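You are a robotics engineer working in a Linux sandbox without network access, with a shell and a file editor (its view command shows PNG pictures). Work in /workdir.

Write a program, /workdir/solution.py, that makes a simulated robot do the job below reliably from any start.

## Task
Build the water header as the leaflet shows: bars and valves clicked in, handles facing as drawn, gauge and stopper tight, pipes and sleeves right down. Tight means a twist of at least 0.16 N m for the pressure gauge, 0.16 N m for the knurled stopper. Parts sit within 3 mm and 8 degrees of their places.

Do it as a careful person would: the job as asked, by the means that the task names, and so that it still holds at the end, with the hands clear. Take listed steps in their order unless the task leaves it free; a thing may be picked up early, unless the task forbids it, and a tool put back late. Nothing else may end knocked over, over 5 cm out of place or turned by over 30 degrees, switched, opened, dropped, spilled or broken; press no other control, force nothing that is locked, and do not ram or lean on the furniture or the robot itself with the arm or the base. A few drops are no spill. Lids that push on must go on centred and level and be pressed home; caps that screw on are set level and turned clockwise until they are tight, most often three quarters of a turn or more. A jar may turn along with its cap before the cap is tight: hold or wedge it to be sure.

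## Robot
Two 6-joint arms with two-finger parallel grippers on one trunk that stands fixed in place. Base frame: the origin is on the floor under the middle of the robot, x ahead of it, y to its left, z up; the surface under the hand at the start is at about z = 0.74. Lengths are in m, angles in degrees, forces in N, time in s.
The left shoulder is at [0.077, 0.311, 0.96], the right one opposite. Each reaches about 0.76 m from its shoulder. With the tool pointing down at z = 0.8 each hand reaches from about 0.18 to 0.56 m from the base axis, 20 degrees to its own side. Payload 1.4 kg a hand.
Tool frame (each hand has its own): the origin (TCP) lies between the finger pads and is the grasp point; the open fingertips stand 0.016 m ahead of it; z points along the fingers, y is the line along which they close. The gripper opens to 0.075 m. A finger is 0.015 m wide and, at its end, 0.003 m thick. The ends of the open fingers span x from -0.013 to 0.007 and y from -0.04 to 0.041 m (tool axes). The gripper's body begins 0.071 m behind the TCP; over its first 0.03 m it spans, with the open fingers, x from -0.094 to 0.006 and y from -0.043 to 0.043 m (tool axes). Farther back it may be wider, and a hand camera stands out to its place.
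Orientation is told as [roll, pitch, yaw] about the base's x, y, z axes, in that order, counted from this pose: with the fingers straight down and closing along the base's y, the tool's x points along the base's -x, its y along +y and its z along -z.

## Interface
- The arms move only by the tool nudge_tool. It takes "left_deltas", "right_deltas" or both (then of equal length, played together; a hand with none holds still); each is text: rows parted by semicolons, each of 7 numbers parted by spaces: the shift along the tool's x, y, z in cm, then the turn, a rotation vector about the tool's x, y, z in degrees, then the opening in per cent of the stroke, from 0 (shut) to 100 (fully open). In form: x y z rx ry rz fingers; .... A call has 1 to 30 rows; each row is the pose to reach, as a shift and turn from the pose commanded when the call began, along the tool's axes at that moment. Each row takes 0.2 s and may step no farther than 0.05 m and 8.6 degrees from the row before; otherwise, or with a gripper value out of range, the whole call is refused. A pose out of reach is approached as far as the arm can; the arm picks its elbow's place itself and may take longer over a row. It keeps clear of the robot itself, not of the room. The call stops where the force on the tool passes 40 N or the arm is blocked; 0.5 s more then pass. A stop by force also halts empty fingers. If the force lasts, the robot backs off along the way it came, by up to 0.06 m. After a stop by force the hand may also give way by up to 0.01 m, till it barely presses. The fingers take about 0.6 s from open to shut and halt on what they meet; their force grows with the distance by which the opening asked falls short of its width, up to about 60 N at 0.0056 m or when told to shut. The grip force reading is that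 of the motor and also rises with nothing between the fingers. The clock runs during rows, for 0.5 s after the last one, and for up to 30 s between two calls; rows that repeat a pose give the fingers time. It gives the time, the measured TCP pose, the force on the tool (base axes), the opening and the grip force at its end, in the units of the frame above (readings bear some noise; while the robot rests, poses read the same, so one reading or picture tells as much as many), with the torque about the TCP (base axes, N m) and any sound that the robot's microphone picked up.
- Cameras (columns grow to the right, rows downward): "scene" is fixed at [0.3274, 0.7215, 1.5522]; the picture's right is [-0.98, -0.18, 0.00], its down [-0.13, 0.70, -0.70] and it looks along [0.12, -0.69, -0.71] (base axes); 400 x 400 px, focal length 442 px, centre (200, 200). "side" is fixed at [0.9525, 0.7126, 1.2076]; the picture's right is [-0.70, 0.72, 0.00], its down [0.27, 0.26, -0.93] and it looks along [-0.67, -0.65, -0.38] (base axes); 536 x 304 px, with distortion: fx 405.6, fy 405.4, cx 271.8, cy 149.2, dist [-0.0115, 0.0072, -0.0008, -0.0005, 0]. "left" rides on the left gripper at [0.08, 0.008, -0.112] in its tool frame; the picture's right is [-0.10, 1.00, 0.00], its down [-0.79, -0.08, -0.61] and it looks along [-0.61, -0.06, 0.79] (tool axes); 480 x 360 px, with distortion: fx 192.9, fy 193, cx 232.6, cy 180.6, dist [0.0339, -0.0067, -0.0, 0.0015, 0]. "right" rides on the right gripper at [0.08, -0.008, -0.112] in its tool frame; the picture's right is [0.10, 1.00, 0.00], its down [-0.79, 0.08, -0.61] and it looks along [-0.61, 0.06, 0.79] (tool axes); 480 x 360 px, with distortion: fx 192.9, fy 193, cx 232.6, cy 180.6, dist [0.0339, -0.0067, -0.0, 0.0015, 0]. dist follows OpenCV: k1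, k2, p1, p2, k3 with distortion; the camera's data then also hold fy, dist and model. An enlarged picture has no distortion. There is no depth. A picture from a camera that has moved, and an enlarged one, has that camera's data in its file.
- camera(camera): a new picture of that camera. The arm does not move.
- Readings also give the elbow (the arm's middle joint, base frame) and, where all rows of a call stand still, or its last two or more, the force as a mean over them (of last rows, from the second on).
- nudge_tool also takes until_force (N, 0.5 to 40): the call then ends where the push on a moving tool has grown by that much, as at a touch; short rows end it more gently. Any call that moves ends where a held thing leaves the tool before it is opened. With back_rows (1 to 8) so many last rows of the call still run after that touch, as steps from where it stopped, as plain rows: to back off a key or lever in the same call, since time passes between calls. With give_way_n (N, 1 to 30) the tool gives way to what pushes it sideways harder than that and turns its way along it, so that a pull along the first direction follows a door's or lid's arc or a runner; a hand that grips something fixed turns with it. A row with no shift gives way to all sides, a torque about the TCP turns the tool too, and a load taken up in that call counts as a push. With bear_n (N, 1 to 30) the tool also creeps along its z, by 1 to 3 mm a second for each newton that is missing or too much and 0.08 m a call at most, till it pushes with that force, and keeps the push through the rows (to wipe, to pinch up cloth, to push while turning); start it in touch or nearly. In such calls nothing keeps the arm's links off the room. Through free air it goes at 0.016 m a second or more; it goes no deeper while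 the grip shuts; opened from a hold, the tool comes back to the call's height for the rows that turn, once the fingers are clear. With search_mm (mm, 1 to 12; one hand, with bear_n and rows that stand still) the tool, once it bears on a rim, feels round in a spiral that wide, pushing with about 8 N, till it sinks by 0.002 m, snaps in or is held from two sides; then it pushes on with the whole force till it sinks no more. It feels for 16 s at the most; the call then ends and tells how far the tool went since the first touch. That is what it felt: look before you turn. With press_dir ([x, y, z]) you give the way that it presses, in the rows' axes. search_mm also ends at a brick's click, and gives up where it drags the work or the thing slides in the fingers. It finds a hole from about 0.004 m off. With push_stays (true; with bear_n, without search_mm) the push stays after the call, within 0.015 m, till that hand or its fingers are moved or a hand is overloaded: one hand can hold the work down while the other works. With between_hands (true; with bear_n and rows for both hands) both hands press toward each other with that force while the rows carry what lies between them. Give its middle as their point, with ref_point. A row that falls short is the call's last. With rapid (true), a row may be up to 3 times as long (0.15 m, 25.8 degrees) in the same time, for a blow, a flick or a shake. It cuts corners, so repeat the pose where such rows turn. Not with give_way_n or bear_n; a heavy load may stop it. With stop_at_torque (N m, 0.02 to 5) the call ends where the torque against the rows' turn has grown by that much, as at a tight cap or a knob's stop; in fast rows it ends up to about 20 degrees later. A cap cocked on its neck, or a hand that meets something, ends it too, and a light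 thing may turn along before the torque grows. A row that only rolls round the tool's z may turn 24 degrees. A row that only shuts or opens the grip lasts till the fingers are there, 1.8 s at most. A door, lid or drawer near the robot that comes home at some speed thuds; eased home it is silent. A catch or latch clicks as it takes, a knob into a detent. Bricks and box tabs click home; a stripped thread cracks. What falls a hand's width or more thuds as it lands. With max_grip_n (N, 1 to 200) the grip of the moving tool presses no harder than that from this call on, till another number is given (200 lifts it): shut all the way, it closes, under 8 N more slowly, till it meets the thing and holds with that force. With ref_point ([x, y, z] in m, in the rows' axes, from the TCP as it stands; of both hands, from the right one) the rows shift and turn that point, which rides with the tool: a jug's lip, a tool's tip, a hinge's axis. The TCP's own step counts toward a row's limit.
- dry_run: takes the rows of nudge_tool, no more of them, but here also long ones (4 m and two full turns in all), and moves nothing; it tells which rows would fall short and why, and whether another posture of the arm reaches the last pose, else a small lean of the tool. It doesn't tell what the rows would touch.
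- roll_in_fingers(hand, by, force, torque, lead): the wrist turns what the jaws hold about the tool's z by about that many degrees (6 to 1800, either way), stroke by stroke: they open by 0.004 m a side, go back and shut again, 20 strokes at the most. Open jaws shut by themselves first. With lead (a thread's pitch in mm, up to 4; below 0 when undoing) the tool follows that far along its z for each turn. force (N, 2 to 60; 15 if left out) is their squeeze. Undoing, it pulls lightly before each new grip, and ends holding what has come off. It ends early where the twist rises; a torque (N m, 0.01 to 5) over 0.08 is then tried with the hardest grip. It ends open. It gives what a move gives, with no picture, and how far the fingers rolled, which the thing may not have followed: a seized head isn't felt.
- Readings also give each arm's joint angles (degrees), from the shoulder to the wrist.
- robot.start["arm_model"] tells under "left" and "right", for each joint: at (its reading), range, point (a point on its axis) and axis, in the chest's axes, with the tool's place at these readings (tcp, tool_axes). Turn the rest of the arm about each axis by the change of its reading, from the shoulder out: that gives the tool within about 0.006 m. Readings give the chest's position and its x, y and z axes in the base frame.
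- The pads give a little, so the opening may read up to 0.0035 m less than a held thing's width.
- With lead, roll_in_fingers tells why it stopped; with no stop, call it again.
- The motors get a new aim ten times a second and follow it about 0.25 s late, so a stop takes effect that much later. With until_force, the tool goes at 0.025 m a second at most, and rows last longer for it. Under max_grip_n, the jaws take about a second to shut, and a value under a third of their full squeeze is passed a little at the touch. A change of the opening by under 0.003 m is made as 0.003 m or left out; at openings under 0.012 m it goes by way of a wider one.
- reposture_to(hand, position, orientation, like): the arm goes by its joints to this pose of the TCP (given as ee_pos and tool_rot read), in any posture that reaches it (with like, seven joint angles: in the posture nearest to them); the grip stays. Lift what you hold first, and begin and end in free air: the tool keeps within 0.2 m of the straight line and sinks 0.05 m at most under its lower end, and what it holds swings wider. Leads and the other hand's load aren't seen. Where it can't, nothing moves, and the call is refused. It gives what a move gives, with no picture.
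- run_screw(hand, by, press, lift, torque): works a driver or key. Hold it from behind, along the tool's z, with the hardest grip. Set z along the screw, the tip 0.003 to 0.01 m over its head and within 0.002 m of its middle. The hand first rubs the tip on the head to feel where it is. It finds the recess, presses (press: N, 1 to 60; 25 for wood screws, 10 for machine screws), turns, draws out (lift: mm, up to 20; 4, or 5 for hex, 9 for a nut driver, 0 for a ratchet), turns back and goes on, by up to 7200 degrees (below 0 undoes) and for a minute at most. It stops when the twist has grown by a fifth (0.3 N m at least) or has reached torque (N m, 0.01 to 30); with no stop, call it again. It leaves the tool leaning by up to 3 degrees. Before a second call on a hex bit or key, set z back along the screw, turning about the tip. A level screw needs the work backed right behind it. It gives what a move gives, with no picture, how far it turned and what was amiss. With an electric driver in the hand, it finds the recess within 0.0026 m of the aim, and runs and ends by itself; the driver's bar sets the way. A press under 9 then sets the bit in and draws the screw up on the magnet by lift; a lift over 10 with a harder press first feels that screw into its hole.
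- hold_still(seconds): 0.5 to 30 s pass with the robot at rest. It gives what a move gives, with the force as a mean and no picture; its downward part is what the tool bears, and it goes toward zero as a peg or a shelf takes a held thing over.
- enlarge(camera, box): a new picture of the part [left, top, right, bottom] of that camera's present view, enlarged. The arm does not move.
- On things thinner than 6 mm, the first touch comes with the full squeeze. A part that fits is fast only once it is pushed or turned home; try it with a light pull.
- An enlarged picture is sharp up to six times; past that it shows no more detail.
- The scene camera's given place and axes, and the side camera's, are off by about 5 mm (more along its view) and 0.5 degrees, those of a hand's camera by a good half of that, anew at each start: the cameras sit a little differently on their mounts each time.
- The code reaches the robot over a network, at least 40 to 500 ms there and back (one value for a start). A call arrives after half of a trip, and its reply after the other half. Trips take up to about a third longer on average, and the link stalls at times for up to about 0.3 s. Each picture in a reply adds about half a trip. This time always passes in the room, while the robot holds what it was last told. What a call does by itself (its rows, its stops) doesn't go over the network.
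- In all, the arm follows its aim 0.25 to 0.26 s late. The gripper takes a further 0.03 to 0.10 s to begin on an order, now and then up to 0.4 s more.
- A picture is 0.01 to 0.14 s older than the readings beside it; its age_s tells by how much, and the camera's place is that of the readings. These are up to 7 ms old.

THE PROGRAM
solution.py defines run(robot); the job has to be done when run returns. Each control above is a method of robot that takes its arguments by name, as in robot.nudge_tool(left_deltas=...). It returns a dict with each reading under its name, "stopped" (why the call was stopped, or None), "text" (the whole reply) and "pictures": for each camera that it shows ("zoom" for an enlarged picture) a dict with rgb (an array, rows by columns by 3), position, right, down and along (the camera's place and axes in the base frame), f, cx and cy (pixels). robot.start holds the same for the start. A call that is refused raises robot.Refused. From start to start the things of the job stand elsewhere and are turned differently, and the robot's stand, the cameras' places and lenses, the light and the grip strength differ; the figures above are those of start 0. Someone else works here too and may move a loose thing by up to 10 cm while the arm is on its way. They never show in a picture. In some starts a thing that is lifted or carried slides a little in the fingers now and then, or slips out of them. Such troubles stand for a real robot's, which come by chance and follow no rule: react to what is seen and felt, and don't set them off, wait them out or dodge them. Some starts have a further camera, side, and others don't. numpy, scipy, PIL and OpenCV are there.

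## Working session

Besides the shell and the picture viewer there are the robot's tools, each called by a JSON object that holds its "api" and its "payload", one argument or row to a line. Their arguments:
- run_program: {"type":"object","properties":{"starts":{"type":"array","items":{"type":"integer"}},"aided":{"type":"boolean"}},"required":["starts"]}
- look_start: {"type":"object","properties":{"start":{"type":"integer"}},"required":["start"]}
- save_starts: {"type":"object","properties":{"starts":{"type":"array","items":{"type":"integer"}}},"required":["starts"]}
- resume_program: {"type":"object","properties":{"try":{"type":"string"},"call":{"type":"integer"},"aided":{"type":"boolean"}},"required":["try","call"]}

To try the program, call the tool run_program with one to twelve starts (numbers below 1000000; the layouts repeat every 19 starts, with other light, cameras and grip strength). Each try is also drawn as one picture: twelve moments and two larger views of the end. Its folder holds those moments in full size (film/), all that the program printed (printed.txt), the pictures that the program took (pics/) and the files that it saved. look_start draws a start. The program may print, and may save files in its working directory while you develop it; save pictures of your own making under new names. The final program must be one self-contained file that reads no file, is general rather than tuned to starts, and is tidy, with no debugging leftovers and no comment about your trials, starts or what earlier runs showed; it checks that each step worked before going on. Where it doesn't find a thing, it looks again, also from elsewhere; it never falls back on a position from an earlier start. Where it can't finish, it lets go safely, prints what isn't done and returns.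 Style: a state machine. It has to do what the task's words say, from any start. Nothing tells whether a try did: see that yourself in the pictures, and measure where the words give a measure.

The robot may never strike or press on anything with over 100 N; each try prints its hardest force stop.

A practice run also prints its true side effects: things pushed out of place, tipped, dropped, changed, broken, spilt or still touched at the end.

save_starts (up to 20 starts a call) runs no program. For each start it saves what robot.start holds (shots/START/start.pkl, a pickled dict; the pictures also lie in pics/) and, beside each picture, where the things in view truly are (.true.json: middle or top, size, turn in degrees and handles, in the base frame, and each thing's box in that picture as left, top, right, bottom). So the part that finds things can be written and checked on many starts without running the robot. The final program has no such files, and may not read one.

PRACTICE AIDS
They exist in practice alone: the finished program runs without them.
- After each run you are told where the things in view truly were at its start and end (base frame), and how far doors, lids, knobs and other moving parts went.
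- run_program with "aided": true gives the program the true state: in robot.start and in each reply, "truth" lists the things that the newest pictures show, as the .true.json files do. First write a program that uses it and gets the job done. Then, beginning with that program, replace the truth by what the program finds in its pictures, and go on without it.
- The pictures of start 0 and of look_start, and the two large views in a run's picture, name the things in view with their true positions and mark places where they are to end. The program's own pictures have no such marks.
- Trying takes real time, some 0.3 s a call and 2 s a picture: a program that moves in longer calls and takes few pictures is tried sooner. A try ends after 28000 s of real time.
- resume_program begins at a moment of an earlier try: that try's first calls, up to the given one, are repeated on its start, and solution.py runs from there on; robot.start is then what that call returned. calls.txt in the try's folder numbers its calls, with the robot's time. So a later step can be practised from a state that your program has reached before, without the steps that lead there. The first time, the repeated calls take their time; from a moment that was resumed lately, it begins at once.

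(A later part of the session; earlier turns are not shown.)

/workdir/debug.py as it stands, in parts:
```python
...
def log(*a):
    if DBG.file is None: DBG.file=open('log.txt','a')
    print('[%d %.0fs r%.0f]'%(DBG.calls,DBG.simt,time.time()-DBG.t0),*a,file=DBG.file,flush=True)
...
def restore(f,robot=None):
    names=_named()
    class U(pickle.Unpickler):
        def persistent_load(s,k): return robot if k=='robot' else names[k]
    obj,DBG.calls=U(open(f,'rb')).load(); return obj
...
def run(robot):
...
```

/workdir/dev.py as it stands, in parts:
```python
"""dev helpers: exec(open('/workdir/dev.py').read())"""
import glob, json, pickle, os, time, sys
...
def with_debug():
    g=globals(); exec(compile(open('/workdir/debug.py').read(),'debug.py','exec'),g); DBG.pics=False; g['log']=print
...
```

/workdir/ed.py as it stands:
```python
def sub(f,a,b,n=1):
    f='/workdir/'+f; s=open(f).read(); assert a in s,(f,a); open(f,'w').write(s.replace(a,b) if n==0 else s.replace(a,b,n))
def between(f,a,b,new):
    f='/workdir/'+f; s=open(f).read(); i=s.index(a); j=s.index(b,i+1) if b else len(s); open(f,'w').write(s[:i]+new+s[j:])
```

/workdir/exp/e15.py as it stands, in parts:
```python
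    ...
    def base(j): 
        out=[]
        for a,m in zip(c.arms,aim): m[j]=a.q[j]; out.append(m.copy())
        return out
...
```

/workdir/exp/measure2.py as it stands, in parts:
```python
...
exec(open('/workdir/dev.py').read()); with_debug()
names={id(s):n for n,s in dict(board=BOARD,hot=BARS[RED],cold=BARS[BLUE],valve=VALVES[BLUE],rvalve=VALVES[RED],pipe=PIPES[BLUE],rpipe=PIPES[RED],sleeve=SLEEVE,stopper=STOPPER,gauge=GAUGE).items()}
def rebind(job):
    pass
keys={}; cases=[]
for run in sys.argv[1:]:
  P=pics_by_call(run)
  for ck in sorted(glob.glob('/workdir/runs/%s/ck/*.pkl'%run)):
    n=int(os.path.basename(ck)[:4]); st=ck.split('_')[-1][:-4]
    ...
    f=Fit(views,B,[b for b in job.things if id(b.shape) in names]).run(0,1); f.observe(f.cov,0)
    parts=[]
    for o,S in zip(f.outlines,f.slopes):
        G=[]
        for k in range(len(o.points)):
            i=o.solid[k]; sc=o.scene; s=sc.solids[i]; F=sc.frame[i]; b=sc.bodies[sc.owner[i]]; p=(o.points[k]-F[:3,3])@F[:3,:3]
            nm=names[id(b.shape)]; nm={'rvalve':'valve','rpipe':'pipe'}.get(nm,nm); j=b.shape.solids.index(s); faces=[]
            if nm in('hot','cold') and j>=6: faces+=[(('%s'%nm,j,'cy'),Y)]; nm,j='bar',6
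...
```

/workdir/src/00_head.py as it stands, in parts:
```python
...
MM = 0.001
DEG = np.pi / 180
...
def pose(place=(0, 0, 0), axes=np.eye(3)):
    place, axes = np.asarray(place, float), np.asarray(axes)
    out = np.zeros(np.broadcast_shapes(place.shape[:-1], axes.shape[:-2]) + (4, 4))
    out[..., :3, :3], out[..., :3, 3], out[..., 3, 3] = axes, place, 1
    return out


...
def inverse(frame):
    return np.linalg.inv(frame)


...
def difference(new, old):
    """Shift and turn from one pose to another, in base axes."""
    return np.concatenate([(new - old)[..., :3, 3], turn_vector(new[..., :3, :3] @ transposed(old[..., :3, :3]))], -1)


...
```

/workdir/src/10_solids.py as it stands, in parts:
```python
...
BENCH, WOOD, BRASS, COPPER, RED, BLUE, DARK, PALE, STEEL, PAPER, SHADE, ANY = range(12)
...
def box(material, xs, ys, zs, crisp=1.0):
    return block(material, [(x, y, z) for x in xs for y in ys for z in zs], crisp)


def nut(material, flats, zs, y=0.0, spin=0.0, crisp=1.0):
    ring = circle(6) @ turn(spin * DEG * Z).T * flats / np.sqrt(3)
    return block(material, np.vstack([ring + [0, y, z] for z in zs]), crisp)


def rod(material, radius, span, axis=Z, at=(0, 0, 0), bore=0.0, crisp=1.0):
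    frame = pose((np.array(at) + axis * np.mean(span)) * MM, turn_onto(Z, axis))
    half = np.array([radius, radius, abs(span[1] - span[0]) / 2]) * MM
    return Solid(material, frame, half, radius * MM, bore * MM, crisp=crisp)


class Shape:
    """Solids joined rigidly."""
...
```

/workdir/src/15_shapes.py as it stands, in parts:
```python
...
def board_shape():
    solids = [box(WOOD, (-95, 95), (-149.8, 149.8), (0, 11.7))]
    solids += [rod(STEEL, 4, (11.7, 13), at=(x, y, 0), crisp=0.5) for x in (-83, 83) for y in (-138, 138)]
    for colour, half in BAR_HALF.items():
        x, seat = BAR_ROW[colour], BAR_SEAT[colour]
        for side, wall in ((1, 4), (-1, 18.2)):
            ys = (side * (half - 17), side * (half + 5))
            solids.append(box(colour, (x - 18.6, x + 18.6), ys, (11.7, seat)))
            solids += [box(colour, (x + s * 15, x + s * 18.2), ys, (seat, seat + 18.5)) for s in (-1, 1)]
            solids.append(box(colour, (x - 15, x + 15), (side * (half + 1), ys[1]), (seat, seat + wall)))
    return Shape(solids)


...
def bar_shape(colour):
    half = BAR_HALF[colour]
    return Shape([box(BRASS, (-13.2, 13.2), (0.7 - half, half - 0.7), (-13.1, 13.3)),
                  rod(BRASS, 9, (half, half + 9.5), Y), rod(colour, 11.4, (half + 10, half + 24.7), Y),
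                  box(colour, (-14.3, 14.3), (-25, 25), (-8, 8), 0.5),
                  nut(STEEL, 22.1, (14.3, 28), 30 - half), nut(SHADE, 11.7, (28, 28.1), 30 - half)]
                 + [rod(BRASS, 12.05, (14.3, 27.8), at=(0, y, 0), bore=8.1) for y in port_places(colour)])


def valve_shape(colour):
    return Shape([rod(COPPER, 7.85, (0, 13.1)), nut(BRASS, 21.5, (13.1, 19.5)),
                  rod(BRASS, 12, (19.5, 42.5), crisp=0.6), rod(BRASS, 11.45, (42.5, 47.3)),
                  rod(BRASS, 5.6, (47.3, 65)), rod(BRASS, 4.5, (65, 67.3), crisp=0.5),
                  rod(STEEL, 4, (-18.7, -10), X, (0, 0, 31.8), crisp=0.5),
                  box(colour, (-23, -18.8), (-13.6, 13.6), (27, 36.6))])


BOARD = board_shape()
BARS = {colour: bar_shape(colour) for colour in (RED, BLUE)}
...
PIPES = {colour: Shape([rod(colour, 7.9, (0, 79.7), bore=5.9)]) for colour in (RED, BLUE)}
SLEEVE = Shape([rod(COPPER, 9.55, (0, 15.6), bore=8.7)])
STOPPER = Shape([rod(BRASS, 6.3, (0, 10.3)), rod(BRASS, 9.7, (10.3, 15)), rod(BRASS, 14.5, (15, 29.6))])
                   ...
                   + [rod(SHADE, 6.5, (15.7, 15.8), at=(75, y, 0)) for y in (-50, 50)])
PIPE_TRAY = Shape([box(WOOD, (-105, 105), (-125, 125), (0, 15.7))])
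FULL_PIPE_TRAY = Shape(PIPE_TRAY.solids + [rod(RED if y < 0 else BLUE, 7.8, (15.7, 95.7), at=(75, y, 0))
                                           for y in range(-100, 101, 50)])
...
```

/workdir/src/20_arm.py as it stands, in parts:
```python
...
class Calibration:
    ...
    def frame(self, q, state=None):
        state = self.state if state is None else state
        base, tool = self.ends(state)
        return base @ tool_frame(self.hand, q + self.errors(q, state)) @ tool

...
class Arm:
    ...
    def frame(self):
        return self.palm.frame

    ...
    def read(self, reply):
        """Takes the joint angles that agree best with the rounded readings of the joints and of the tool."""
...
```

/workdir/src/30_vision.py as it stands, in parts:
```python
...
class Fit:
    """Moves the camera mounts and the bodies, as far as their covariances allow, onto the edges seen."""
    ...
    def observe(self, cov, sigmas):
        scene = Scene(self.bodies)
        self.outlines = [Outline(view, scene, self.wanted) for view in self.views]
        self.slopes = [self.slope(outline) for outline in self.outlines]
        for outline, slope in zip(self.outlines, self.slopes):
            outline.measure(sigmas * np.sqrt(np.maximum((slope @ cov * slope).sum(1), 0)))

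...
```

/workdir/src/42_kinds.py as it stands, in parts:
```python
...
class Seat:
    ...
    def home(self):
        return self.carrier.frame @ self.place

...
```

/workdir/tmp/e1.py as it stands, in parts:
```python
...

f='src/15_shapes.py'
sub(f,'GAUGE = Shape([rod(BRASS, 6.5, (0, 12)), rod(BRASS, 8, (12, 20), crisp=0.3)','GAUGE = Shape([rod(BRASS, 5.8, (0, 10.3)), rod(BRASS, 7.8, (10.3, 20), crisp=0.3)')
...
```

View /workdir/tmp/m.png

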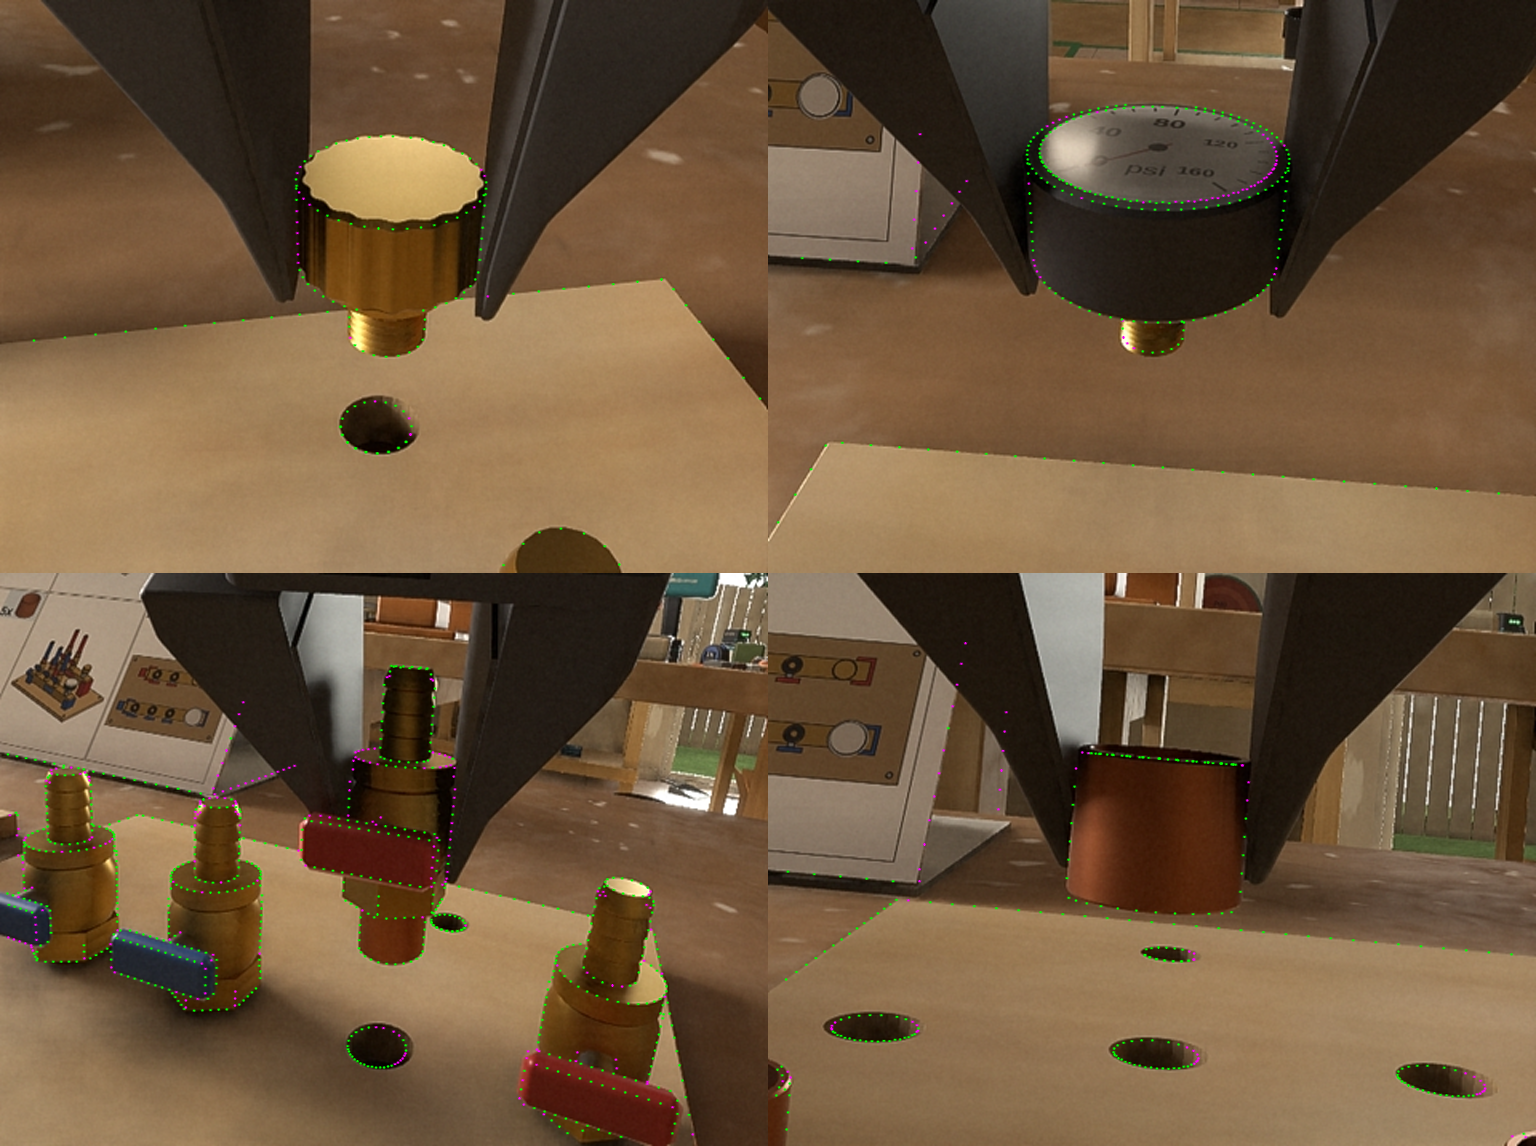

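```bash
cd /workdir; python - <<'E'
from ed import *
f='src/15_shapes.py'
between(f,'def valve_shape','BOARD = board_shape()','''def valve_shape(colour):
    return Shape([rod(COPPER, 7.88, (0, 13.1)), nut(BRASS, 21.6, (13.1, 19.3)),
                  rod(BRASS, 12, (19.3, 42.8), crisp=0.6), rod(BRASS, 11.45, (42.8, 47.2)),
                  rod(BRASS, 5.6, (47.2, 65)), rod(BRASS, 4.5, (65, 67.2), crisp=0.5),
                  rod(STEEL, 4, (-18.8, -10), X, (0, 0, 31.7), crisp=0.5),
                  box(colour, (-23, -18.8), (-13.6, 13.6), (26.9, 36.5))])


''')
between(f,'SLEEVE = ','PIPE_TRAY = ','''SLEEVE = Shape([rod(COPPER, 9.55, (0, 15.7), bore=8.7)])
STOPPER = Shape([rod(BRASS, 6.4, (0, 10)), rod(BRASS, 9.8, (10, 14.7)), rod(BRASS, 14.6, (14.7, 29.1))])
GAUGE = Shape([rod(BRASS, 6.4, (0, 11)), rod(BRASS, 8.6, (11, 21.8), crisp=0.3), rod(DARK, 23.5, (21.8, 42.6)),
               rod(PALE, 21.3, (42.6, 42.8))])
PARTS_TRAY = Shape([box(WOOD, (-100, 110), (-125, 125), (0, 15.7))]
                   + [rod(SHADE, 8.4, (15.7, 15.8), at=(0, y, 0)) for y in range(-100, 101, 50)]
                   + [rod(SHADE, 7.1, (15.7, 15.8), at=(75, y, 0)) for y in (-50, 50)])
''')
sub(f,'rod(colour, 7.8, (15.7, 95.7)','rod(colour, 7.9, (15.7, 95.7)') if 'rod(colour, 7.8, (15.7, 95.7)' in open('/workdir/'+f).read() else sub(f,'else BLUE, 7.8,','else BLUE, 7.9,')
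sub(f,'rod(BRASS, 9, (half, half + 9.5), Y), rod(colour, 11.4, (half + 10, half + 24.7), Y)','rod(BRASS, 9.1, (half, half + 10), Y), rod(colour, 11.4, (half + 10, half + 25), Y)')
s=open('/workdir/exp/measure2.py').read()
s=s.replace("gauge=GAUGE)","gauge=GAUGE,tray=PARTS_TRAY,ptray=PIPE_TRAY)")
s=s.replace("    parts=[]\n","""    parts=[]
    if st=='CHOOSE' and job.seat and job.seat.done:
        for _ in range(2): f=Fit(views,B,[b for b in job.things if id(b.shape) in names]).run(0,2)
        f.observe(f.cov,0)
        d=difference(inverse(job.seat.home)@job.seat.part.frame,pose()); homes.setdefault(job.seat.name.split()[-1] if 'bar' not in job.seat.name else job.seat.name,[]).append(np.r_[d[:3]/MM,d[3:5]/DEG])
""")
s=s.replace("keys={};","homes={}; keys={};")+"\nfor k,v in homes.items(): print(k,len(v),np.median(v,0),np.std(v,0))\n"
open('/workdir/exp/measure2.py','w').write(s)
E
OMP_NUM_THREADS=1 python exp/measure2.py 043_start40 043_start41 043_start43 043_start93
```

```text
043_start40 58
043_start41 113
043_start43 169
043_start93 231
bar 0 x+ -0.24 x- -0.00 y+ -0.09 y- -0.14 z+ -0.00 z- -0.02
bar 1 bot +0.66 r -0.05[-0.1 0.0 0.0 0.0] top -0.76
bar 2 bot +0.62 r +0.01[-0.0 -0.0 0.1 -0.0] top -0.05
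bar 3 x- -0.02 y+ +0.04 y- -0.04 z+ -0.06 z- -0.02
bar 4 flat +0.03[0.0 0.1 0.0 0.0] z+ -0.11 z- +0.21
bar 5 flat -0.00[-0.0 0.0 -0.0 0.0] z+ -0.00 z- +0.14
bar 6 bore -0.02[0.1 -0.0 -0.1 -0.0] bot +0.08 r +0.03[0.0 0.0 0.1 -0.0] top -0.04
board 0 x+ -0.50 x- -0.09 y+ +0.08 y- -0.13 z+ -0.42 z- -0.13
board 1 bot +0.21 r -0.07[-0.0 0.0 0.0 -0.1] top +0.56
board 2 bot -0.23 r -0.36[0.0 0.0 -0.3 -0.3] top +0.76
board 3 bot -0.22 r -0.43[-0.4 0.3 0.0 0.3] top +0.82
board 4 bot -0.14 r -0.40[0.1 0.0 -0.1 -0.4] top +0.61
board 5 x+ +0.64 x- -0.40 y+ +0.20 y- -0.33 z+ -0.31 z- +0.15
board 6 x+ -0.31 x- -0.66 y+ -0.48 y- +0.08 z+ +0.05
board 7 x+ +0.77 x- +0.66 y+ +0.34 y- -0.05 z+ -0.15
board 9 x+ +0.08 x- -0.46 y+ +0.25 y- -0.29 z+ -0.69 z- +0.28
board 10 x+ -0.26 x- -0.68 y+ -0.19 y- +0.49 z+ +0.17
board 11 x+ +1.01 x- -0.49 y+ -0.05 y- +0.97 z+ -0.50
board 12 x- -0.02 y+ -0.65 y- +0.17 z+ +0.96
board 13 x+ +0.83 x- +0.00 y+ +0.11 y- -0.58 z+ -0.96 z- +0.33
board 14 x+ -0.02 x- -0.23 y+ -0.59 y- -0.10 z+ +0.34
board 15 x+ +1.11 x- +1.17 y+ +0.25 z+ +0.01
board 16 y+ +0.42 y- +0.69 z+ -0.51
board 17 x+ +0.66 x- +0.03 y+ +0.38 y- -0.13 z+ -0.86 z- +0.19
board 18 x+ +0.29 x- -0.30 y+ +0.08 y- +0.71 z+ -0.02
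board 19 x+ +0.48 y- +0.10 z+ +0.46
board 20 y+ -0.37 y- +0.00 z+ +0.72
cold 4 cy -0.13
cold 6 cy +0.17
cold 7 cy +0.08
cold 8 cy -0.06
gauge 0 bot -0.54 r +0.08[0.0 0.0 0.0 0.2]
gauge 1 bot -0.63 r +0.13[0.0 0.0 0.0 0.3]
gauge 2 bot -0.49 r +0.09[0.0 0.0 0.0 0.1] top -0.66
gauge 3 bot -0.37 r +0.08[0.1 0.0 0.0 0.1] top -0.54
hot 4 cy -0.18
hot 6 cy +0.10
hot 7 cy +0.02
pipe 0 bore +0.01[0.1 0.0 -0.1 -0.0] bot +0.03 r +0.02[0.0 0.0 0.0 0.0] top -0.04
ptray 0 x+ +0.03 z+ -0.06 z- -0.02
sleeve 0 bore +0.48[0.5 0.6 -0.0 0.7] bot +0.11 r +0.01[0.0 -0.0 0.0 0.0] top +0.13
stopper 0 bot +0.32 r +0.02[0.1 0.0 0.0 -0.2]
stopper 1 bot +0.05 r -0.10[-0.5 0.0 0.0 0.1]
stopper 2 bot +0.28 r +0.02[-0.0 0.0 0.0 0.1] top +0.24
tray 0 x+ -0.13 x- +0.79 y+ +0.08 y- +0.25 z+ -0.29 z- +0.68
tray 1 bot +0.04 r +0.17[0.2 0.1 0.1 0.1] top -0.07
tray 2 bot +0.12 r +0.13[0.2 0.1 0.1 0.2] top +0.01
tray 3 bot +0.21 r +0.15[0.1 0.0 0.1 0.2] top +0.10
tray 4 bot +0.25 r +0.12[0.2 0.1 0.1 0.2] top +0.13
tray 5 bot +0.27 r +0.13[0.2 -0.0 0.2 0.1] top +0.16
tray 6 bot -0.01 r +0.19[0.2 0.1 0.0 0.0] top -0.13
tray 7 bot +0.07 r +0.15[0.0 0.1 0.1 0.1] top -0.05
valve 0 bot +0.18 r -0.00[0.0 0.0 0.0 -0.0] top +0.01
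valve 1 flat +0.02[0.0 0.0 0.0 0.0] z- +0.25
valve 2 bot -0.97 r +0.00[0.0 0.0 -0.1 0.0] top +1.10
valve 3 bot +0.39 r +0.03[0.0 0.0 0.0 0.0] top +0.12
valve 4 bot +0.43 r -0.03[-0.0 -0.0 -0.1 -0.0] top -0.28
valve 5 bot +2.53 r +0.02[0.0 -0.1 -0.0 0.0] top +0.16
valve 6 bot +1.09 r -0.03[-0.1 0.0 0.0 -0.2]
valve 7 x+ -0.05 x- -0.02 y+ -0.01 y- +0.09 z+ +0.14 z- +0.09
hot bar 4 [ 0.36  0.15  0.01 -0.07  0.11] [0.11 0.12 0.15 0.07 0.21]
cold bar 4 [ 0.1   0.08  0.25 -0.    0.53] [0.25 0.19 0.09 0.1  0.64]
stopper 2 [-1.36  0.03  0.35 -0.25 -0.47] [1.41 0.29 0.07 0.12 0.35]
gauge 2 [ 0.92  0.38 -1.24  1.54 -2.77] [1.26 0.41 0.53 0.46 1.41]
valve 20 [ 0.04  0.07  0.12  0.17 -0.58] [0.37 0.31 0.31 0.71 0.98]
pipe 20 [ 0.25  0.15 -0.59 -0.15  0.02] [0.22 0.15 0.18 0.38 0.64]
sleeve 19 [ 0.17 -0.29 -0.66 -0.92  0.7 ] [0.59 0.54 0.29 1.06 1.16]
```

```bash
cd /workdir; python - <<'E'
from ed import *
f='src/15_shapes.py'
between(f,'STOPPER = ','PARTS_TRAY = ','''STOPPER = Shape([rod(BRASS, 6.4, (0.4, 10.2)), rod(BRASS, 9.8, (10.2, 15.1)), rod(BRASS, 14.6, (15.1, 29.5))])
GAUGE = Shape([rod(BRASS, 6.4, (-0.8, 10.1)), rod(BRASS, 8.7, (10.1, 21), crisp=0.3), rod(DARK, 23.55, (21, 41.7)),
               rod(PALE, 21.4, (41.7, 41.9))])
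''')
sub(f,'rod(SHADE, 8.4,','rod(SHADE, 8.55,'); sub(f,'rod(SHADE, 7.1,','rod(SHADE, 7.25,')
sub(f,'(x - 18.6, x + 18.6), ys, (11.7, seat)','(x - 18.9, x + 18.9), ys, (11.4, seat - 0.5)')
sub(f,'(x + s * 15, x + s * 18.2), ys, (seat, seat + 18.5)','(x + s * 15.3, x + s * 18.8), ys, (seat - 0.5, seat + 18.5)')
sub(f,'(x - 15, x + 15), (side * (half + 1), ys[1]), (seat, seat + wall)','(x - 15.3, x + 15.3), (side * (half + 1), ys[1]), (seat - 0.5, seat + wall)')
sub(f,'box(WOOD, (-95, 95), (-149.8, 149.8), (0, 11.7))','box(WOOD, (-95, 94.6), (-149.9, 149.9), (0, 11.4))')
sub(f,'rod(STEEL, 4, (11.7, 13)','rod(STEEL, 3.7, (11.4, 13.6)')
E
awk -F'[][ ]' '$2>=588 && $2<=606' runs/043_start40/log.txt | cut -c1-200; ./TR 043_start40 590 604; awk -F'[][ ]' '$2>=244 && $2<=260' runs/043_start41/log.txt | cut -c1-200; ./TR 043_start41 246 254;  grep -h "approach off" runs/043*/log.txt | sed 's/.*approach off//' | awk '{gsub(/[][]/," "); s=sqrt($1^2+$2^2); m=sqrt($11^2+$12^2+$13^2); if (s>1.8||m>3.5) print}' | head -30
```

```text
[588 838s r1418]   watch sup 0.66/0.67 xy 1.3 1.2 depth 10.9 rot -0.1 -2.3 0.2 
[589 840s r1421]    call reposture_to right {'like': [40.1, 56.6, 0.0, 55.5, 53.8, 100.4, 25.5]} F [4.0, 2.2, 2.4] w 0.0225 | 
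[592 843s r1425] CHECK
[594 843s r1428]   examine True blue valve sup 0.66 seen 315 xy 0.5 0.0 depth 12.5 rot -1.7 0.2 -0.1 filled True
[594 843s r1428] CHOOSE
[594 843s r1429] PICK blue valve(509 -350 778 t0) right cost 0.6 w24 at [ 510.2 -351.4  786.9] az 18 tilt 20 -> at [458.3 -33.7 833.3] az 16 tilt 19 seat
[595 846s r1431]    call reposture_to left {'like': [9.6, 13.6, 0.0, 112.1, 24.0, 55.3, -3.1]} F [0.1, -0.8, 0.1] w 0.039 | 
[600 855s r1442]   track blue valve sup 0.65 seen 192 [-0.6 -0.9  0.5] mm [-0.1 -0.2 -1.2] deg
[602 858s r1446]   track blue valve sup 0.20 seen 189 [0. 0. 0.] mm [0. 0. 0.] deg
[602 858s r1446] *** SETBACK the blue valve doesn't show where it should
[602 858s r1446] RECOVER
[602 858s r1446] SURVEY
590 r relax pk                               |mv -0.10 -0.12 -0.10 -0.04  0.12  0.04 |lag    . -0.7  0.5 -0.4    .    . right joints allow a turn about the tool's z of: [90.0, -40.
592 r follo pk                               |mv  0.24 -3.99 -0.60  4.41  0.29  0.60 |lag  0.6 -2.5  0.2  0.4  0.8  0.9 right joints allow a turn about the tool's z of: [90.0, -150
596 l follo pk                               |mv 41.34 -5.88 -19.96 59.17 -35.26  2.62 |lag  0.2 -1.4 -0.8  0.6 -0.8  0.6 left joints allow a turn about the tool's z of: [110.0, -130
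598 r follo pk                               |mv -47.63 -14.65 38.42 -25.79 -17.91 -49.30 |lag -0.2  1.3  0.7 -1.1 -0.8 -0.7 right joints allow a turn about the tool's z of: [150.0, -90
601 r follo pk                               |mv  0.63  3.53 -0.91 -2.07 -0.58  1.29 |lag  0.3  3.5 -0.9 -4.2  1.8  0.2 right joints allow a turn about the tool's z of: [140.0, -90
603 r follo pk                               |mv -23.87 -37.80  5.92 48.64  9.63 15.98 |lag -0.5 -0.9  0.4  1.2  0.8  0.7 right joints allow a turn about the tool's z of: [130.0, -12
[244 349s r573]   examine True cold bar sup 0.55 seen 1918 xy -0.4 0.0 depth 18.3 rot 0.4 0.3 0.0 filled True
[244 349s r573] CHOOSE
[244 349s r577] PICK red valve(430 -404 778 t0) right cost 1.5 w24 at [ 431.  -405.8  785.3] az 6 tilt 45 -> at [551.1  85.8 851.3] az 14 tilt 45 seat
[249 363s r593]   track red valve sup 0.54 seen 212 [-0.6 -0.  -0.2] mm [-0.2  0.3 -0.2] deg
[251 366s r598]   track red valve sup 0.34 seen 201 [ 0.  -1.1  0.4] mm [-0.2  0.1 -1. ] deg
[255 372s r612]   approach off [-1.   3.1 -0.8] mm [1.  0.2 1.5] deg part moved [ 2.2 -1.5 -0. ] mm [-1.5  0.7 -1.8] deg
[260 378s r628] *** SETBACK the fingers didn't close on the red valve as they should
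[260 378s r628] RECOVER
[260 378s r628] SURVEY
247 r follo pk                               |mv -37.16 -5.73 20.01 -9.35 20.80 -22.39 |lag -0.6  1.1  0.1 -0.9  0.1 -0.9 right joints allow a turn about the tool's z of: [140.0, -10
250 r follo pk                               |mv  3.28  9.06 -4.77 -4.57  2.27  2.51 |lag  0.1  1.3 -1.1 -2.1  1.4  0.6 right joints allow a turn about the tool's z of: [140.0, -10
252 r tap   pk -0.9 -0.1 -0.4 -2.7 -0.2 -1.6 |mv -0.35 -0.06 -0.09  0.12 -0.37 -0.10 |lag -0.1    . -0.3 -1.1  0.2 -0.2 right joints allow a turn about the tool's z of: [140.0, -10
253 r tap   pk    . -0.1 -0.4 -2.8  3.1 -0.1 |mv  0.17 -0.03     . -0.02  0.21  0.03 |lag -0.2 -0.1 -0.4 -0.9  0.7 -0.2 right joints allow a turn about the tool's z of: [140.0, -10
254 r tap   pk    . -0.1 -0.4 -3.1  3.1 -0.1 |mv  0.23  0.01  0.03 -0.08  0.37  0.07 |lag -0.3 -0.1 -0.5 -0.8  0.4 -0.2 right joints allow a turn about the tool's z of: [140.0, -10
  -4.7 -3.4  5.   mm  -0.7  1.3 -0.5  deg part moved  -1.8  0.3 -0.7  mm   0.2  0.3 -0.3  deg
   0.8 -0.3  1.2  mm   0.4 -0.7  0.   deg part moved  -4.4  0.5  2.6  mm   0.8  0.8 -0.1  deg
   2.   0.3 -0.3  mm   0.7 -0.7 -0.3  deg part moved  -0.4 -0.4 -0.9  mm  -0.   0.8  0.1  deg
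  9.1 0.9 5.1  mm  -0.7 -2.3 -0.1  deg part moved  -4.2 -0.4  0.5  mm  -0.1  0.2  0.1  deg
  10.3  2.6  5.3  mm   1.9 -2.  -1.1  deg part moved  -2.7 -0.7  0.6  mm  -0.6 -0.2  0.1  deg
   2.7 -3.4  4.9  mm   0.4 -1.  -0.   deg part moved  -2.1  0.7  0.6  mm  -0.3  0.3 -0.   deg
   3.7 -2.5  4.4  mm   0.1  0.8 -0.2  deg part moved  -1.4 -0.6  1.2  mm  -0.2 -0.8  0.1  deg
  -0.1 -0.7 -1.3  mm  -0.4  0.5  0.7  deg part moved   3.  -0.1 -2.9  mm  -2.1  4.1 -0.1  deg
  -1.   3.1 -0.8  mm  1.  0.2 1.5  deg part moved   2.2 -1.5 -0.   mm  -1.5  0.7 -1.8  deg
  2.9 1.2 0.6  mm   0.3 -1.2 -0.6  deg part moved   0.3 -2.7 -1.3  mm   0.5  0.7 -3.7  deg
  -0.1 -0.  -0.5  mm  -0.7  0.2  0.4  deg part moved  2.9 4.1 0.3  mm  -0.3  0.6  0.   deg
  0.2 3.  0.3  mm   1.1 -0.3  1.3  deg part moved   1.8 -1.1  0.1  mm  -0.6  0.9 -1.9  deg
  -2.  -0.  -0.2  mm  0.9 0.5 0.   deg part moved   1.   0.  -0.6  mm  0.2 0.1 0.   deg
  2.  0.3 3.3  mm   0.1  0.1 -0.7  deg part moved  -3.  -1.2  1.4  mm   0.4 -0.3 -0.2  deg
   2.   4.7 14.6  mm  1.3 0.2 1.2  deg part moved  0.8 2.7 0.9  mm  -0.1 -0.  -0.6  deg
  0.7 0.6 0.7  mm   0.3 -0.5  0.   deg part moved   2.4  3.2 -0.3  mm  -0.3  1.7 -4.   deg
   0.  -0.5 -0.1  mm   0.5  0.1 -0.   deg part moved   2.8  3.1 -0.1  mm  -0.5  2.2 -1.5  deg
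  -2.3 -0.5 -4.8  mm  -0.2  1.3  0.   deg part moved   1.8  0.4 -0.6  mm  -1.1  0.4  2.   deg
```

```bash
cd /workdir; python - <<'E'
import re,glob
for f in sorted(glob.glob('runs/043*/log.txt')):
    for l in open(f):
        if 'PICK' in l: p=l
        if 'approach off' in l:
            v=[float(x) for x in re.findall(r'-?\d+\.\d*',l.split('approach off')[1])]
            if sum(x*x for x in v[:3])>3.2**2: print(f[5:16],p.split('] ',1)[1].split('->')[0],l.split()[0],v[:3])
E
./TR 043_start40 66 76 | cut -c1-130; ./TR 043_start40 104 114| cut -c1-150
```

```text
043_start40 PICK cold bar(311 -149 762 t1) right cost 0.1 w23 at [ 307.3 -177.8  787.2] az 29 tilt 11  [133 [-4.7, -3.4, 5.0]
043_start40 PICK sleeve(438 -302 764 t1) right cost 2.7 w19 at [ 429.4 -301.8  773.5] az 0 tilt 50  [963 [9.1, 0.9, 5.1]
043_start40 PICK sleeve(437 -252 764 t0) right cost 2.5 w19 at [ 428.7 -253.9  774.2] az 15 tilt 45  [1004 [10.3, 2.6, 5.3]
043_start40 PICK sleeve(441 -451 765 t0) right cost 1.7 w19 at [ 434.2 -449.1  776. ] az -15 tilt 35  [1054 [2.7, -3.4, 4.9]
043_start40 PICK sleeve(439 -352 764 t0) right cost 1.7 w19 at [ 433.1 -351.5  776. ] az 0 tilt 30  [1099 [3.7, -2.5, 4.4]
043_start40 PICK sleeve(440 -401 764 t1) right cost 1.2 w19 at [ 435.2 -399.7  776.9] az -16 tilt 25  [1142 [0.3, 0.4, 3.7]
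043_start41 PICK sleeve(496 -49 760 t0) right cost 2.0 w19 at [492.4 -49.4 773.3] az 0 tilt 10  [75 [-1.2, -1.1, -4.6]
043_start41 PICK red valve(430 -404 778 t0) right cost 1.5 w24 at [ 431.  -405.8  785.3] az 6 tilt 45  [255 [-1.0, 3.1, -0.8]
043_start41 PICK blue pipe(558 492 794 t1) left cost 0.4 w16 at [554.2 492.4 793.1] az -2 tilt 15  [939 [1.0, 1.2, 6.1]
043_start43 PICK sleeve(425 -222 763 t1) right cost 2.4 w19 at [ 417.7 -224.2  774.3] az 15 tilt 40  [1060 [2.0, 0.3, 3.3]
043_start43 PICK sleeve(427 -411 749 t89) right cost 8.8 w19 at [ 426.3 -401.2  757.4] az -85 tilt 29  [1169 [2.0, 4.7, 14.6]
043_start93 PICK blue valve(463 -232 778 t1) right cost 1.4 w24 at [ 464.3 -233.5  785.4] az 12 tilt 45  [778 [-2.3, -0.5, -4.8]
66 l follo pk                               |mv -23.67 26.56  5.55 -51.25 25.55 44.94 |lag -0.5  1.4  0.6 -0.9  0.7  0.7 left join
69 l follo pk                               |mv -2.66  4.85 -0.81 -5.00 -0.79 -2.16 |lag -0.6  1.4 -0.8 -1.6 -1.0 -1.2 left joints
73 l follo pk                               |mv  0.10 -3.30 -2.86  7.45  0.06  0.02 |lag -0.1 -2.0 -1.9  1.2    . -0.1 left joints
75 l follo pk                               |mv -37.12 26.55 -57.27 19.28 -23.97 -50.23 |lag  0.3 -1.5  0.1 -2.5 -1.5 -0.9 left jo
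105 r follo pk                               |mv -0.78  8.41 -12.23  3.07 -0.50 -1.41 |lag -0.3  1.3 -0.5  0.6 -0.7 -0.9 right joints allow a turn abo
107 r tap   pk    .  2.8    .  1.6  3.6 -1.7 |mv  0.04  0.23  0.04  0.02  0.48 -0.37 |lag    .    . -0.1    .  0.7  0.2 right joints allow a turn abou
108 r tap   pk    .    .    . -0.1  3.0    . |mv     . -0.05 -0.01  0.01  0.73  0.02 |lag    .    .    . -0.1 -0.1    . right joints allow a turn abou
111 r follo pk                               |mv -0.06 -2.57  0.03  7.51  0.04  0.10 |lag -0.3 -3.0 -2.2 -1.4 -0.2 -0.1 right joints allow a turn abou
114 r follo pk                               |mv -52.64 -27.34 46.29 41.60 -33.14 -8.21 |lag -0.2  1.7  1.9  5.9 -4.3 -1.4 right joints allow a turn a
```

```bash
cd /workdir; ./S 043 | grep -E "valve|bar" | grep "F@" | sed -E 's/\([^()]*t[0-9]+\)//; s/: .*\|F@/ F@/' | cut -c1-250
```

```text
64 86s hot bar l c1.9 w23 -48/31>-30/30 F@90 SNAP P14 (.9 .4 d18.8) EX T s.66/1655 (.7 .3 d18.8 r.3 -1.1 .1) T
123 185s cold bar r c0.1 w23 29/11>30/10 F@157 SNAP P14 (.1 .4 d18.3) EX T s.58/2021 (.1 .2 d18.3 r.1 .1 -.0) T
408 639s red valve r c1.6 w24 17/40>15/40 F@440 P10 (-.6 .1 d7.7) SNAP P18 (-.1 .0 d12.2) EX T s.56/360 (.2 .1 d12.6 r-.8 -.9 -.0) T
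451 688s red valve r c1.1 w24 17/35>15/34 F@485 P10 (.2 .4 d8.2) SNAP P18 (-.3 .2 d13.3) EX T s.58/324 (-.3 .2 d13.1 r.9 -.3 -.2) T
496 734s blue valve r c1.0 w24 1/29>-0/29 F@527 P10 (.3 -.6 d9.1) SNAP P18 (.1 -.6 d12.5) EX T s.65/280 (.4 .5 d13.1 r.7 .2 .8) T
538 784s blue valve r c1.0 w24 -59/20>15/19 F@572 P10 (.5 1.2 d8.6) P18 (.6 1.2 d10.4) P24 (.9 1.2 d10.9) BLK P30! (.9 1.1 d10.9) SNAP BLK P36! (1.3 1.2 d10.9) EX T s.66/315 (.5 .0 d12.5 r-1.7 .2 -.1) T
641 916s blue valve r c0.9 w24 -14/32>-0/19 F@671 P10 (.5 -.6 d8.0) SNAP P18 (.6 -.3 d12.1) EX T s.63/307 (-.1 .7 d12.1 r.8 .3 1.1) T
89 163s hot bar l c1.3 w23 -23/24>-31/25 F@136 P14 (.4 .3 d17.6) SNAP P22 (.7 .2 d19.0) EX T s.64/1629 (.5 .3 d19.0 r.4 -.3 .1) T
173 273s cold bar l c0.1 w23 -61/10>-31/10 F@233 P14 (-.4 -.5 d17.3) SNAP P22 (-.3 .0 d18.5) EX T s.55/1918 (-.4 .0 d18.3 r.4 .3 .0) T
568 884s red valve l c0.4 w24 -77/20>-16/20 F@610 P10 (.0 0 d8.7) SNAP P18 (.1 .1 d12.3) EX T s.59/321 (.0 .2 d13.4 r.6 .2 -.6) T
621 950s red valve r c1.2 w24 75/40>14/39 F@664 P10 (.4 .4 d9.2) SNAP P18 (.6 .2 d12.9) EX T s.58/324 (.8 .2 d13.2 r.5 -2.1 1.5) T
675 1014s blue valve r c1.1 w24 5/35>14/35 F@702 SNAP P10 (-.1 -.3 d12.4) EX T s.54/357 (.2 .6 d13.1 r.2 -1.7 1.6) T
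710 1066s blue valve r c0.9 w24 2/25>14/24 F@758 P10 (.3 .6 d7.8) SNAP P18 (.5 .8 d12.5) EX T s.61/283 (.3 .5 d13.1 r-.4 -.1 .3) T
769 1133s blue valve r c0.5 w24 4/20>15/19 F@796 P10 (-.1 .7 d8.7) SNAP P18 (.3 .6 d12.9) EX T s.60/318 (.1 .0 d13.0 r-.6 -.5 .1) T
65 117s hot bar l c1.4 w23 -42/25>-31/25 F@95 P14 (.3 .3 d17.2) SNAP P22 (.6 .3 d18.7) EX T s.64/1607 (.5 .2 d18.7 r.4 -.5 .0) T
184 353s cold bar l c7.1 w23 -150/31>-1/60 F@220 P14 (.4 -.4 d17.3) P22 (.5 -.4 d17.5) SNAP P28 (.1 .0 d18.5) EX T s.52/1642 (.0 .1 d18.0 r.3 -.1 .1) T
289 566s red valve r c6.4 w11 -33/45>44/45 F@342 P10 (.8 -.3 d8.3) P18 (.8 -.2 d8.4) P24 (.9 -.2 d8.3) BLK P30! (1.3 .0 d8.5) BLK P36! (.8 -.7 d8.9) EX T s.56/393 (.6 -.2 d9.3 r-.1 .2 -2.5) F
364 691s red valve l c0.3 w24 -19/25>-16/25 F@383 P10 (-.2 -.2 d8.5) SNAP P18 (-.2 -.1 d12.8) EX T s.59/306 (-.1 .1 d13.5 r-.5 -.5 .0) T
506 1012s red valve l c0.9 w24 -31/30>-1/30 F@542 P10 (-.3 -.6 d8.3) P18 (-.2 -.6 d8.3) SNAP P24 (-.2 -.6 d12.2) EX T s.59/309 (-.2 .1 d13.0 r-.1 .4 -.1) T
556 1080s blue valve l c1.6 w24 -15/50>-16/51 F@592 SNAP P10 (0 .1 d12.6) EX T s.46/339 (.3 .4 d12.9 r-.1 -1.4 .1) T
600 1148s blue valve r c1.0 w24 17/25>14/25 F@632 P10 (1.1 .6 d8.2) P18 (1.0 .6 d11.6) SNAP P24 (1.1 .5 d12.8) EX T s.63/269 (.7 .2 d13.2 r-.7 -1.5 .6) T
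646 1214s blue valve r c0.6 w24 17/20>14/20 F@677 P10 (.9 .7 d7.9) SNAP P18 (1.1 .9 d12.3) EX T s.62/300 (.5 -.1 d12.2 r-.7 -.8 -.7) T
60 80s hot bar l c1.7 w23 -7/30>-15/30 F@106 P14 (.7 .5 d18.7) EX T s.62/1542 (.6 .3 d18.7 r.4 -.2 .1) T
140 186s cold bar l c1.7 w23 59/10>-105/10 F@181 P14 (.8 -.2 d17.1) P22 (.7 -.2 d17.1) SNAP P28 (.4 .2 d18.3) EX T s.72/2079 (.4 .2 d18.3 r.1 -.9 .1) T
552 846s red valve r c6.5 w24 32/60>30/61 F@589 P10 (.9 -.3 d7.8) P18 (1.0 -.3 d8.0) BLK P24! (.7 -.2 d8.1) BLK P30! (.6 -.1 d8.2) POP BLK P36! (.7 -.1 d9.2) SNAP EX T s.49/417 (1.4 -.2 d9.3 r1.8 -2.6 4.2) F
612 927s red valve l c0.3 w24 -6/28>-15/26 F@627 P10 (.6 .6 d10.1) SNAP P18 (.5 .4 d13.3) EX T s.57/343 (.4 .3 d13.5 r.0 -1.1 1.2) T
672 1029s red valve l c5.2 w24 95/31>-15/60 F@711 P10 (1.5 .1 d8.6) SNAP P18 (1.5 -.1 d12.3) EX T s.57/371 (-.1 .2 d12.4 r-.2 .2 -.1) T
722 1088s blue valve l c0.8 w24 -18/35>-15/35 F@756 P10 (-.3 .1 d8.2) SNAP P18 (-.1 .1 d12.9) EX T s.54/329 (-.3 .1 d13.5 r0 -.2 -.1) T
767 1142s blue valve r c1.4 w24 12/45>16/45 F@802 P10 (.0 .5 d9.0) SNAP P18 (.2 .4 d12.7) EX T s.68/259 (-.3 .4 d13.6 r.4 .5 .3) T
813 1194s blue valve r c1.0 w24 13/35>15/35 F@844 P10 (.7 .6 d8.0) SNAP P18 (.9 .7 d12.5) EX T s.63/285 (.7 .1 d12.9 r0 -1.4 -.3) T
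```

```bash
cd /workdir; cat > exp/tilts.py <<'E'
exec(open('/workdir/dev.py').read()); with_debug()
for run in sys.argv[1:]:
    rows={}
    for ck in sorted(glob.glob('/workdir/runs/%s/ck/*.pkl'%run)):
        st=ck.split('_')[-1][:-4]
        if st not in('FASTEN','CHECK','CHOOSE','END'): continue
        j=restore(ck); s=j.seat
        def lean(p): v=(j.board.frame[:3,:3].T@p.frame[:3,2])[:2]/DEG; return '%.1f,%.1f'%tuple(v)
        if st=='END':
            for i,s in enumerate(j.seats):
                if s.stage==4 and s.part: rows[j.seats.index(s.base)].append('END %s/%s off %s'%(lean(s.carrier),lean(s.part),(s.part.middle-s.base.home[:3,3])[:2]/MM))
        elif s and s.part and s.stage>=3:
            v=s if s.stage==3 else s.base if s.stage==4 else s.base.base
            if s.stage==3 and st!='CHOOSE': continue
            rows.setdefault(j.seats.index(v),[]).append('%s%s %s'%('vps'[s.stage-3],st[:3],lean(s.carrier if s.stage==5 else v.part)))
    for k,v in rows.items(): print(run[-2:],k,' '.join(v))
E
python exp/tilts.py 043_start40 043_start41 043_start93
```

```text
40 4 vCHO 0.0,0.8 pFAS 0.4,0.6 pCHE 2.1,-1.1 pCHO 2.5,-1.1 sFAS 3.1,-0.9 sCHE 3.1,-0.9 sCHO 3.1,-1.0 END 3.1,-1.1/3.0,-1.0 off [ 3.92 -0.82]
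40 5 vCHO 0.4,-0.8 pFAS 1.0,-0.5 pCHE 1.5,-0.6 pCHO 1.9,-0.6 sFAS 2.4,-0.8 sCHE 2.4,-0.8 sCHO 2.4,-0.8 END 2.2,-0.6/2.4,-0.8 off [ 3.17 -0.78]
40 6 vCHO 0.8,-0.7 pFAS 1.5,-0.3 pCHE 1.5,-0.6 pCHO 1.5,-0.6 sFAS 0.4,-1.0 sCHE 0.4,-1.0 sCHO 1.1,-0.1 END 0.8,-0.3/1.1,-0.1 off [2.11 0.38]
40 7 vCHO 1.1,1.7 pFAS 2.6,1.6 pCHE 2.4,1.2 pCHO 2.3,1.2 sFAS 2.0,0.9 sCHE 2.0,0.9 sCHO 1.9,1.1 END 1.9,0.5/1.8,1.3 off [2.79 1.99]
40 8 vCHO 0.5,-0.7 pFAS 2.3,-0.3 pCHE 4.7,-2.5 pCHO 4.4,-1.6 sFAS 2.9,-0.9 sCHE 2.9,-0.9 sCHO 2.8,-1.2 END 2.4,-1.8/2.9,-0.8 off [ 4.29 -0.56]
41 2 vCHO 0.8,-0.8 pFAS 1.4,-0.9 pCHE 1.5,-0.9 pCHO 1.5,-0.9 sFAS 1.0,-0.5 sCHE 1.0,-0.5 sCHO 0.9,-0.8 END 1.0,-0.5/0.7,-0.5 off [ 1.19 -0.78]
41 3 vCHO -2.4,-0.9 pFAS -1.6,-0.3 pCHE 1.0,-0.5 pCHO 0.4,-0.3 sFAS 1.5,-0.4 sCHE 1.5,-0.4 sCHO 1.6,-0.2 END 0.3,-0.6/1.6,-0.5 off [ 2.28 -0.67]
41 4 vCHO -1.1,-0.2 pFAS 0.1,-0.5 pCHE -0.3,-0.9 pCHO -0.4,-1.0 sFAS 0.2,-0.4 sCHE 0.2,-0.4 sCHO 0.2,-0.5 END -0.2,-0.9/-0.1,-0.6 off [-0.14 -0.41]
41 5 vCHO 0.8,0.4 pFAS 1.3,1.0 pCHE 0.9,1.2 pCHO 0.5,1.4 sFAS -0.5,1.0 sCHE -0.5,1.0 sCHO -0.6,1.0 END -0.6,0.8/-1.0,1.1 off [-0.59  1.58]
41 6 vCHO -0.0,0.4 pFAS -0.6,1.1 pCHE -1.9,1.2 pCHO -2.0,1.2 sFAS -1.6,1.5 sCHE -1.6,1.5 sCHO -1.4,1.5 END -1.4,0.8/-1.3,1.5 off [-1.79  2.23]
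93 4 vCHO -3.3,-1.6 vCHO -1.2,-0.1 pFAS -0.6,-0.0 pCHE -0.4,-0.1 pCHO -0.5,-0.2 sFAS -0.0,-0.6 sCHE -0.0,-0.6 sCHO 0.0,-0.6 END 0.1,-0.2/0.1,-0.5 off [ 0.06 -0.86]
93 5 vCHO -0.8,-0.3 pFAS -0.9,-0.4 pCHE 0.4,-1.0 pCHO 1.2,-0.6 sFAS 1.9,0.2 sCHE 1.9,0.2 sCHO 1.9,0.2 END 0.9,-0.5/1.8,0.2 off [2.84 0.29]
93 6 vCHO 0.3,-0.2 pFAS 0.1,0.4 pCHE 0.2,0.3 pCHO 0.3,0.3 sFAS -0.0,-0.1 sCHE -0.0,-0.1 sCHO -0.1,-0.2 END 0.2,0.5/-0.0,-0.1 off [0.28 0.23]
93 7 vCHO 0.3,-0.4 pFAS -0.3,0.2 pCHE -0.8,0.1 pCHO -0.9,0.1 sFAS -0.4,0.2 sCHE -0.4,0.2 sCHO -0.4,0.2 END -0.4,-0.3/0.3,-0.0 off [ 0.27 -0.17]
93 8 vCHO -1.5,0.1 pFAS -1.0,0.8 pCHE -1.5,1.0 pCHO -1.5,1.0 sFAS -1.7,0.9 sCHE -1.7,0.9 sCHO -1.7,0.9 END -1.6,0.2/-1.3,1.0 off [-1.65  1.12]
```

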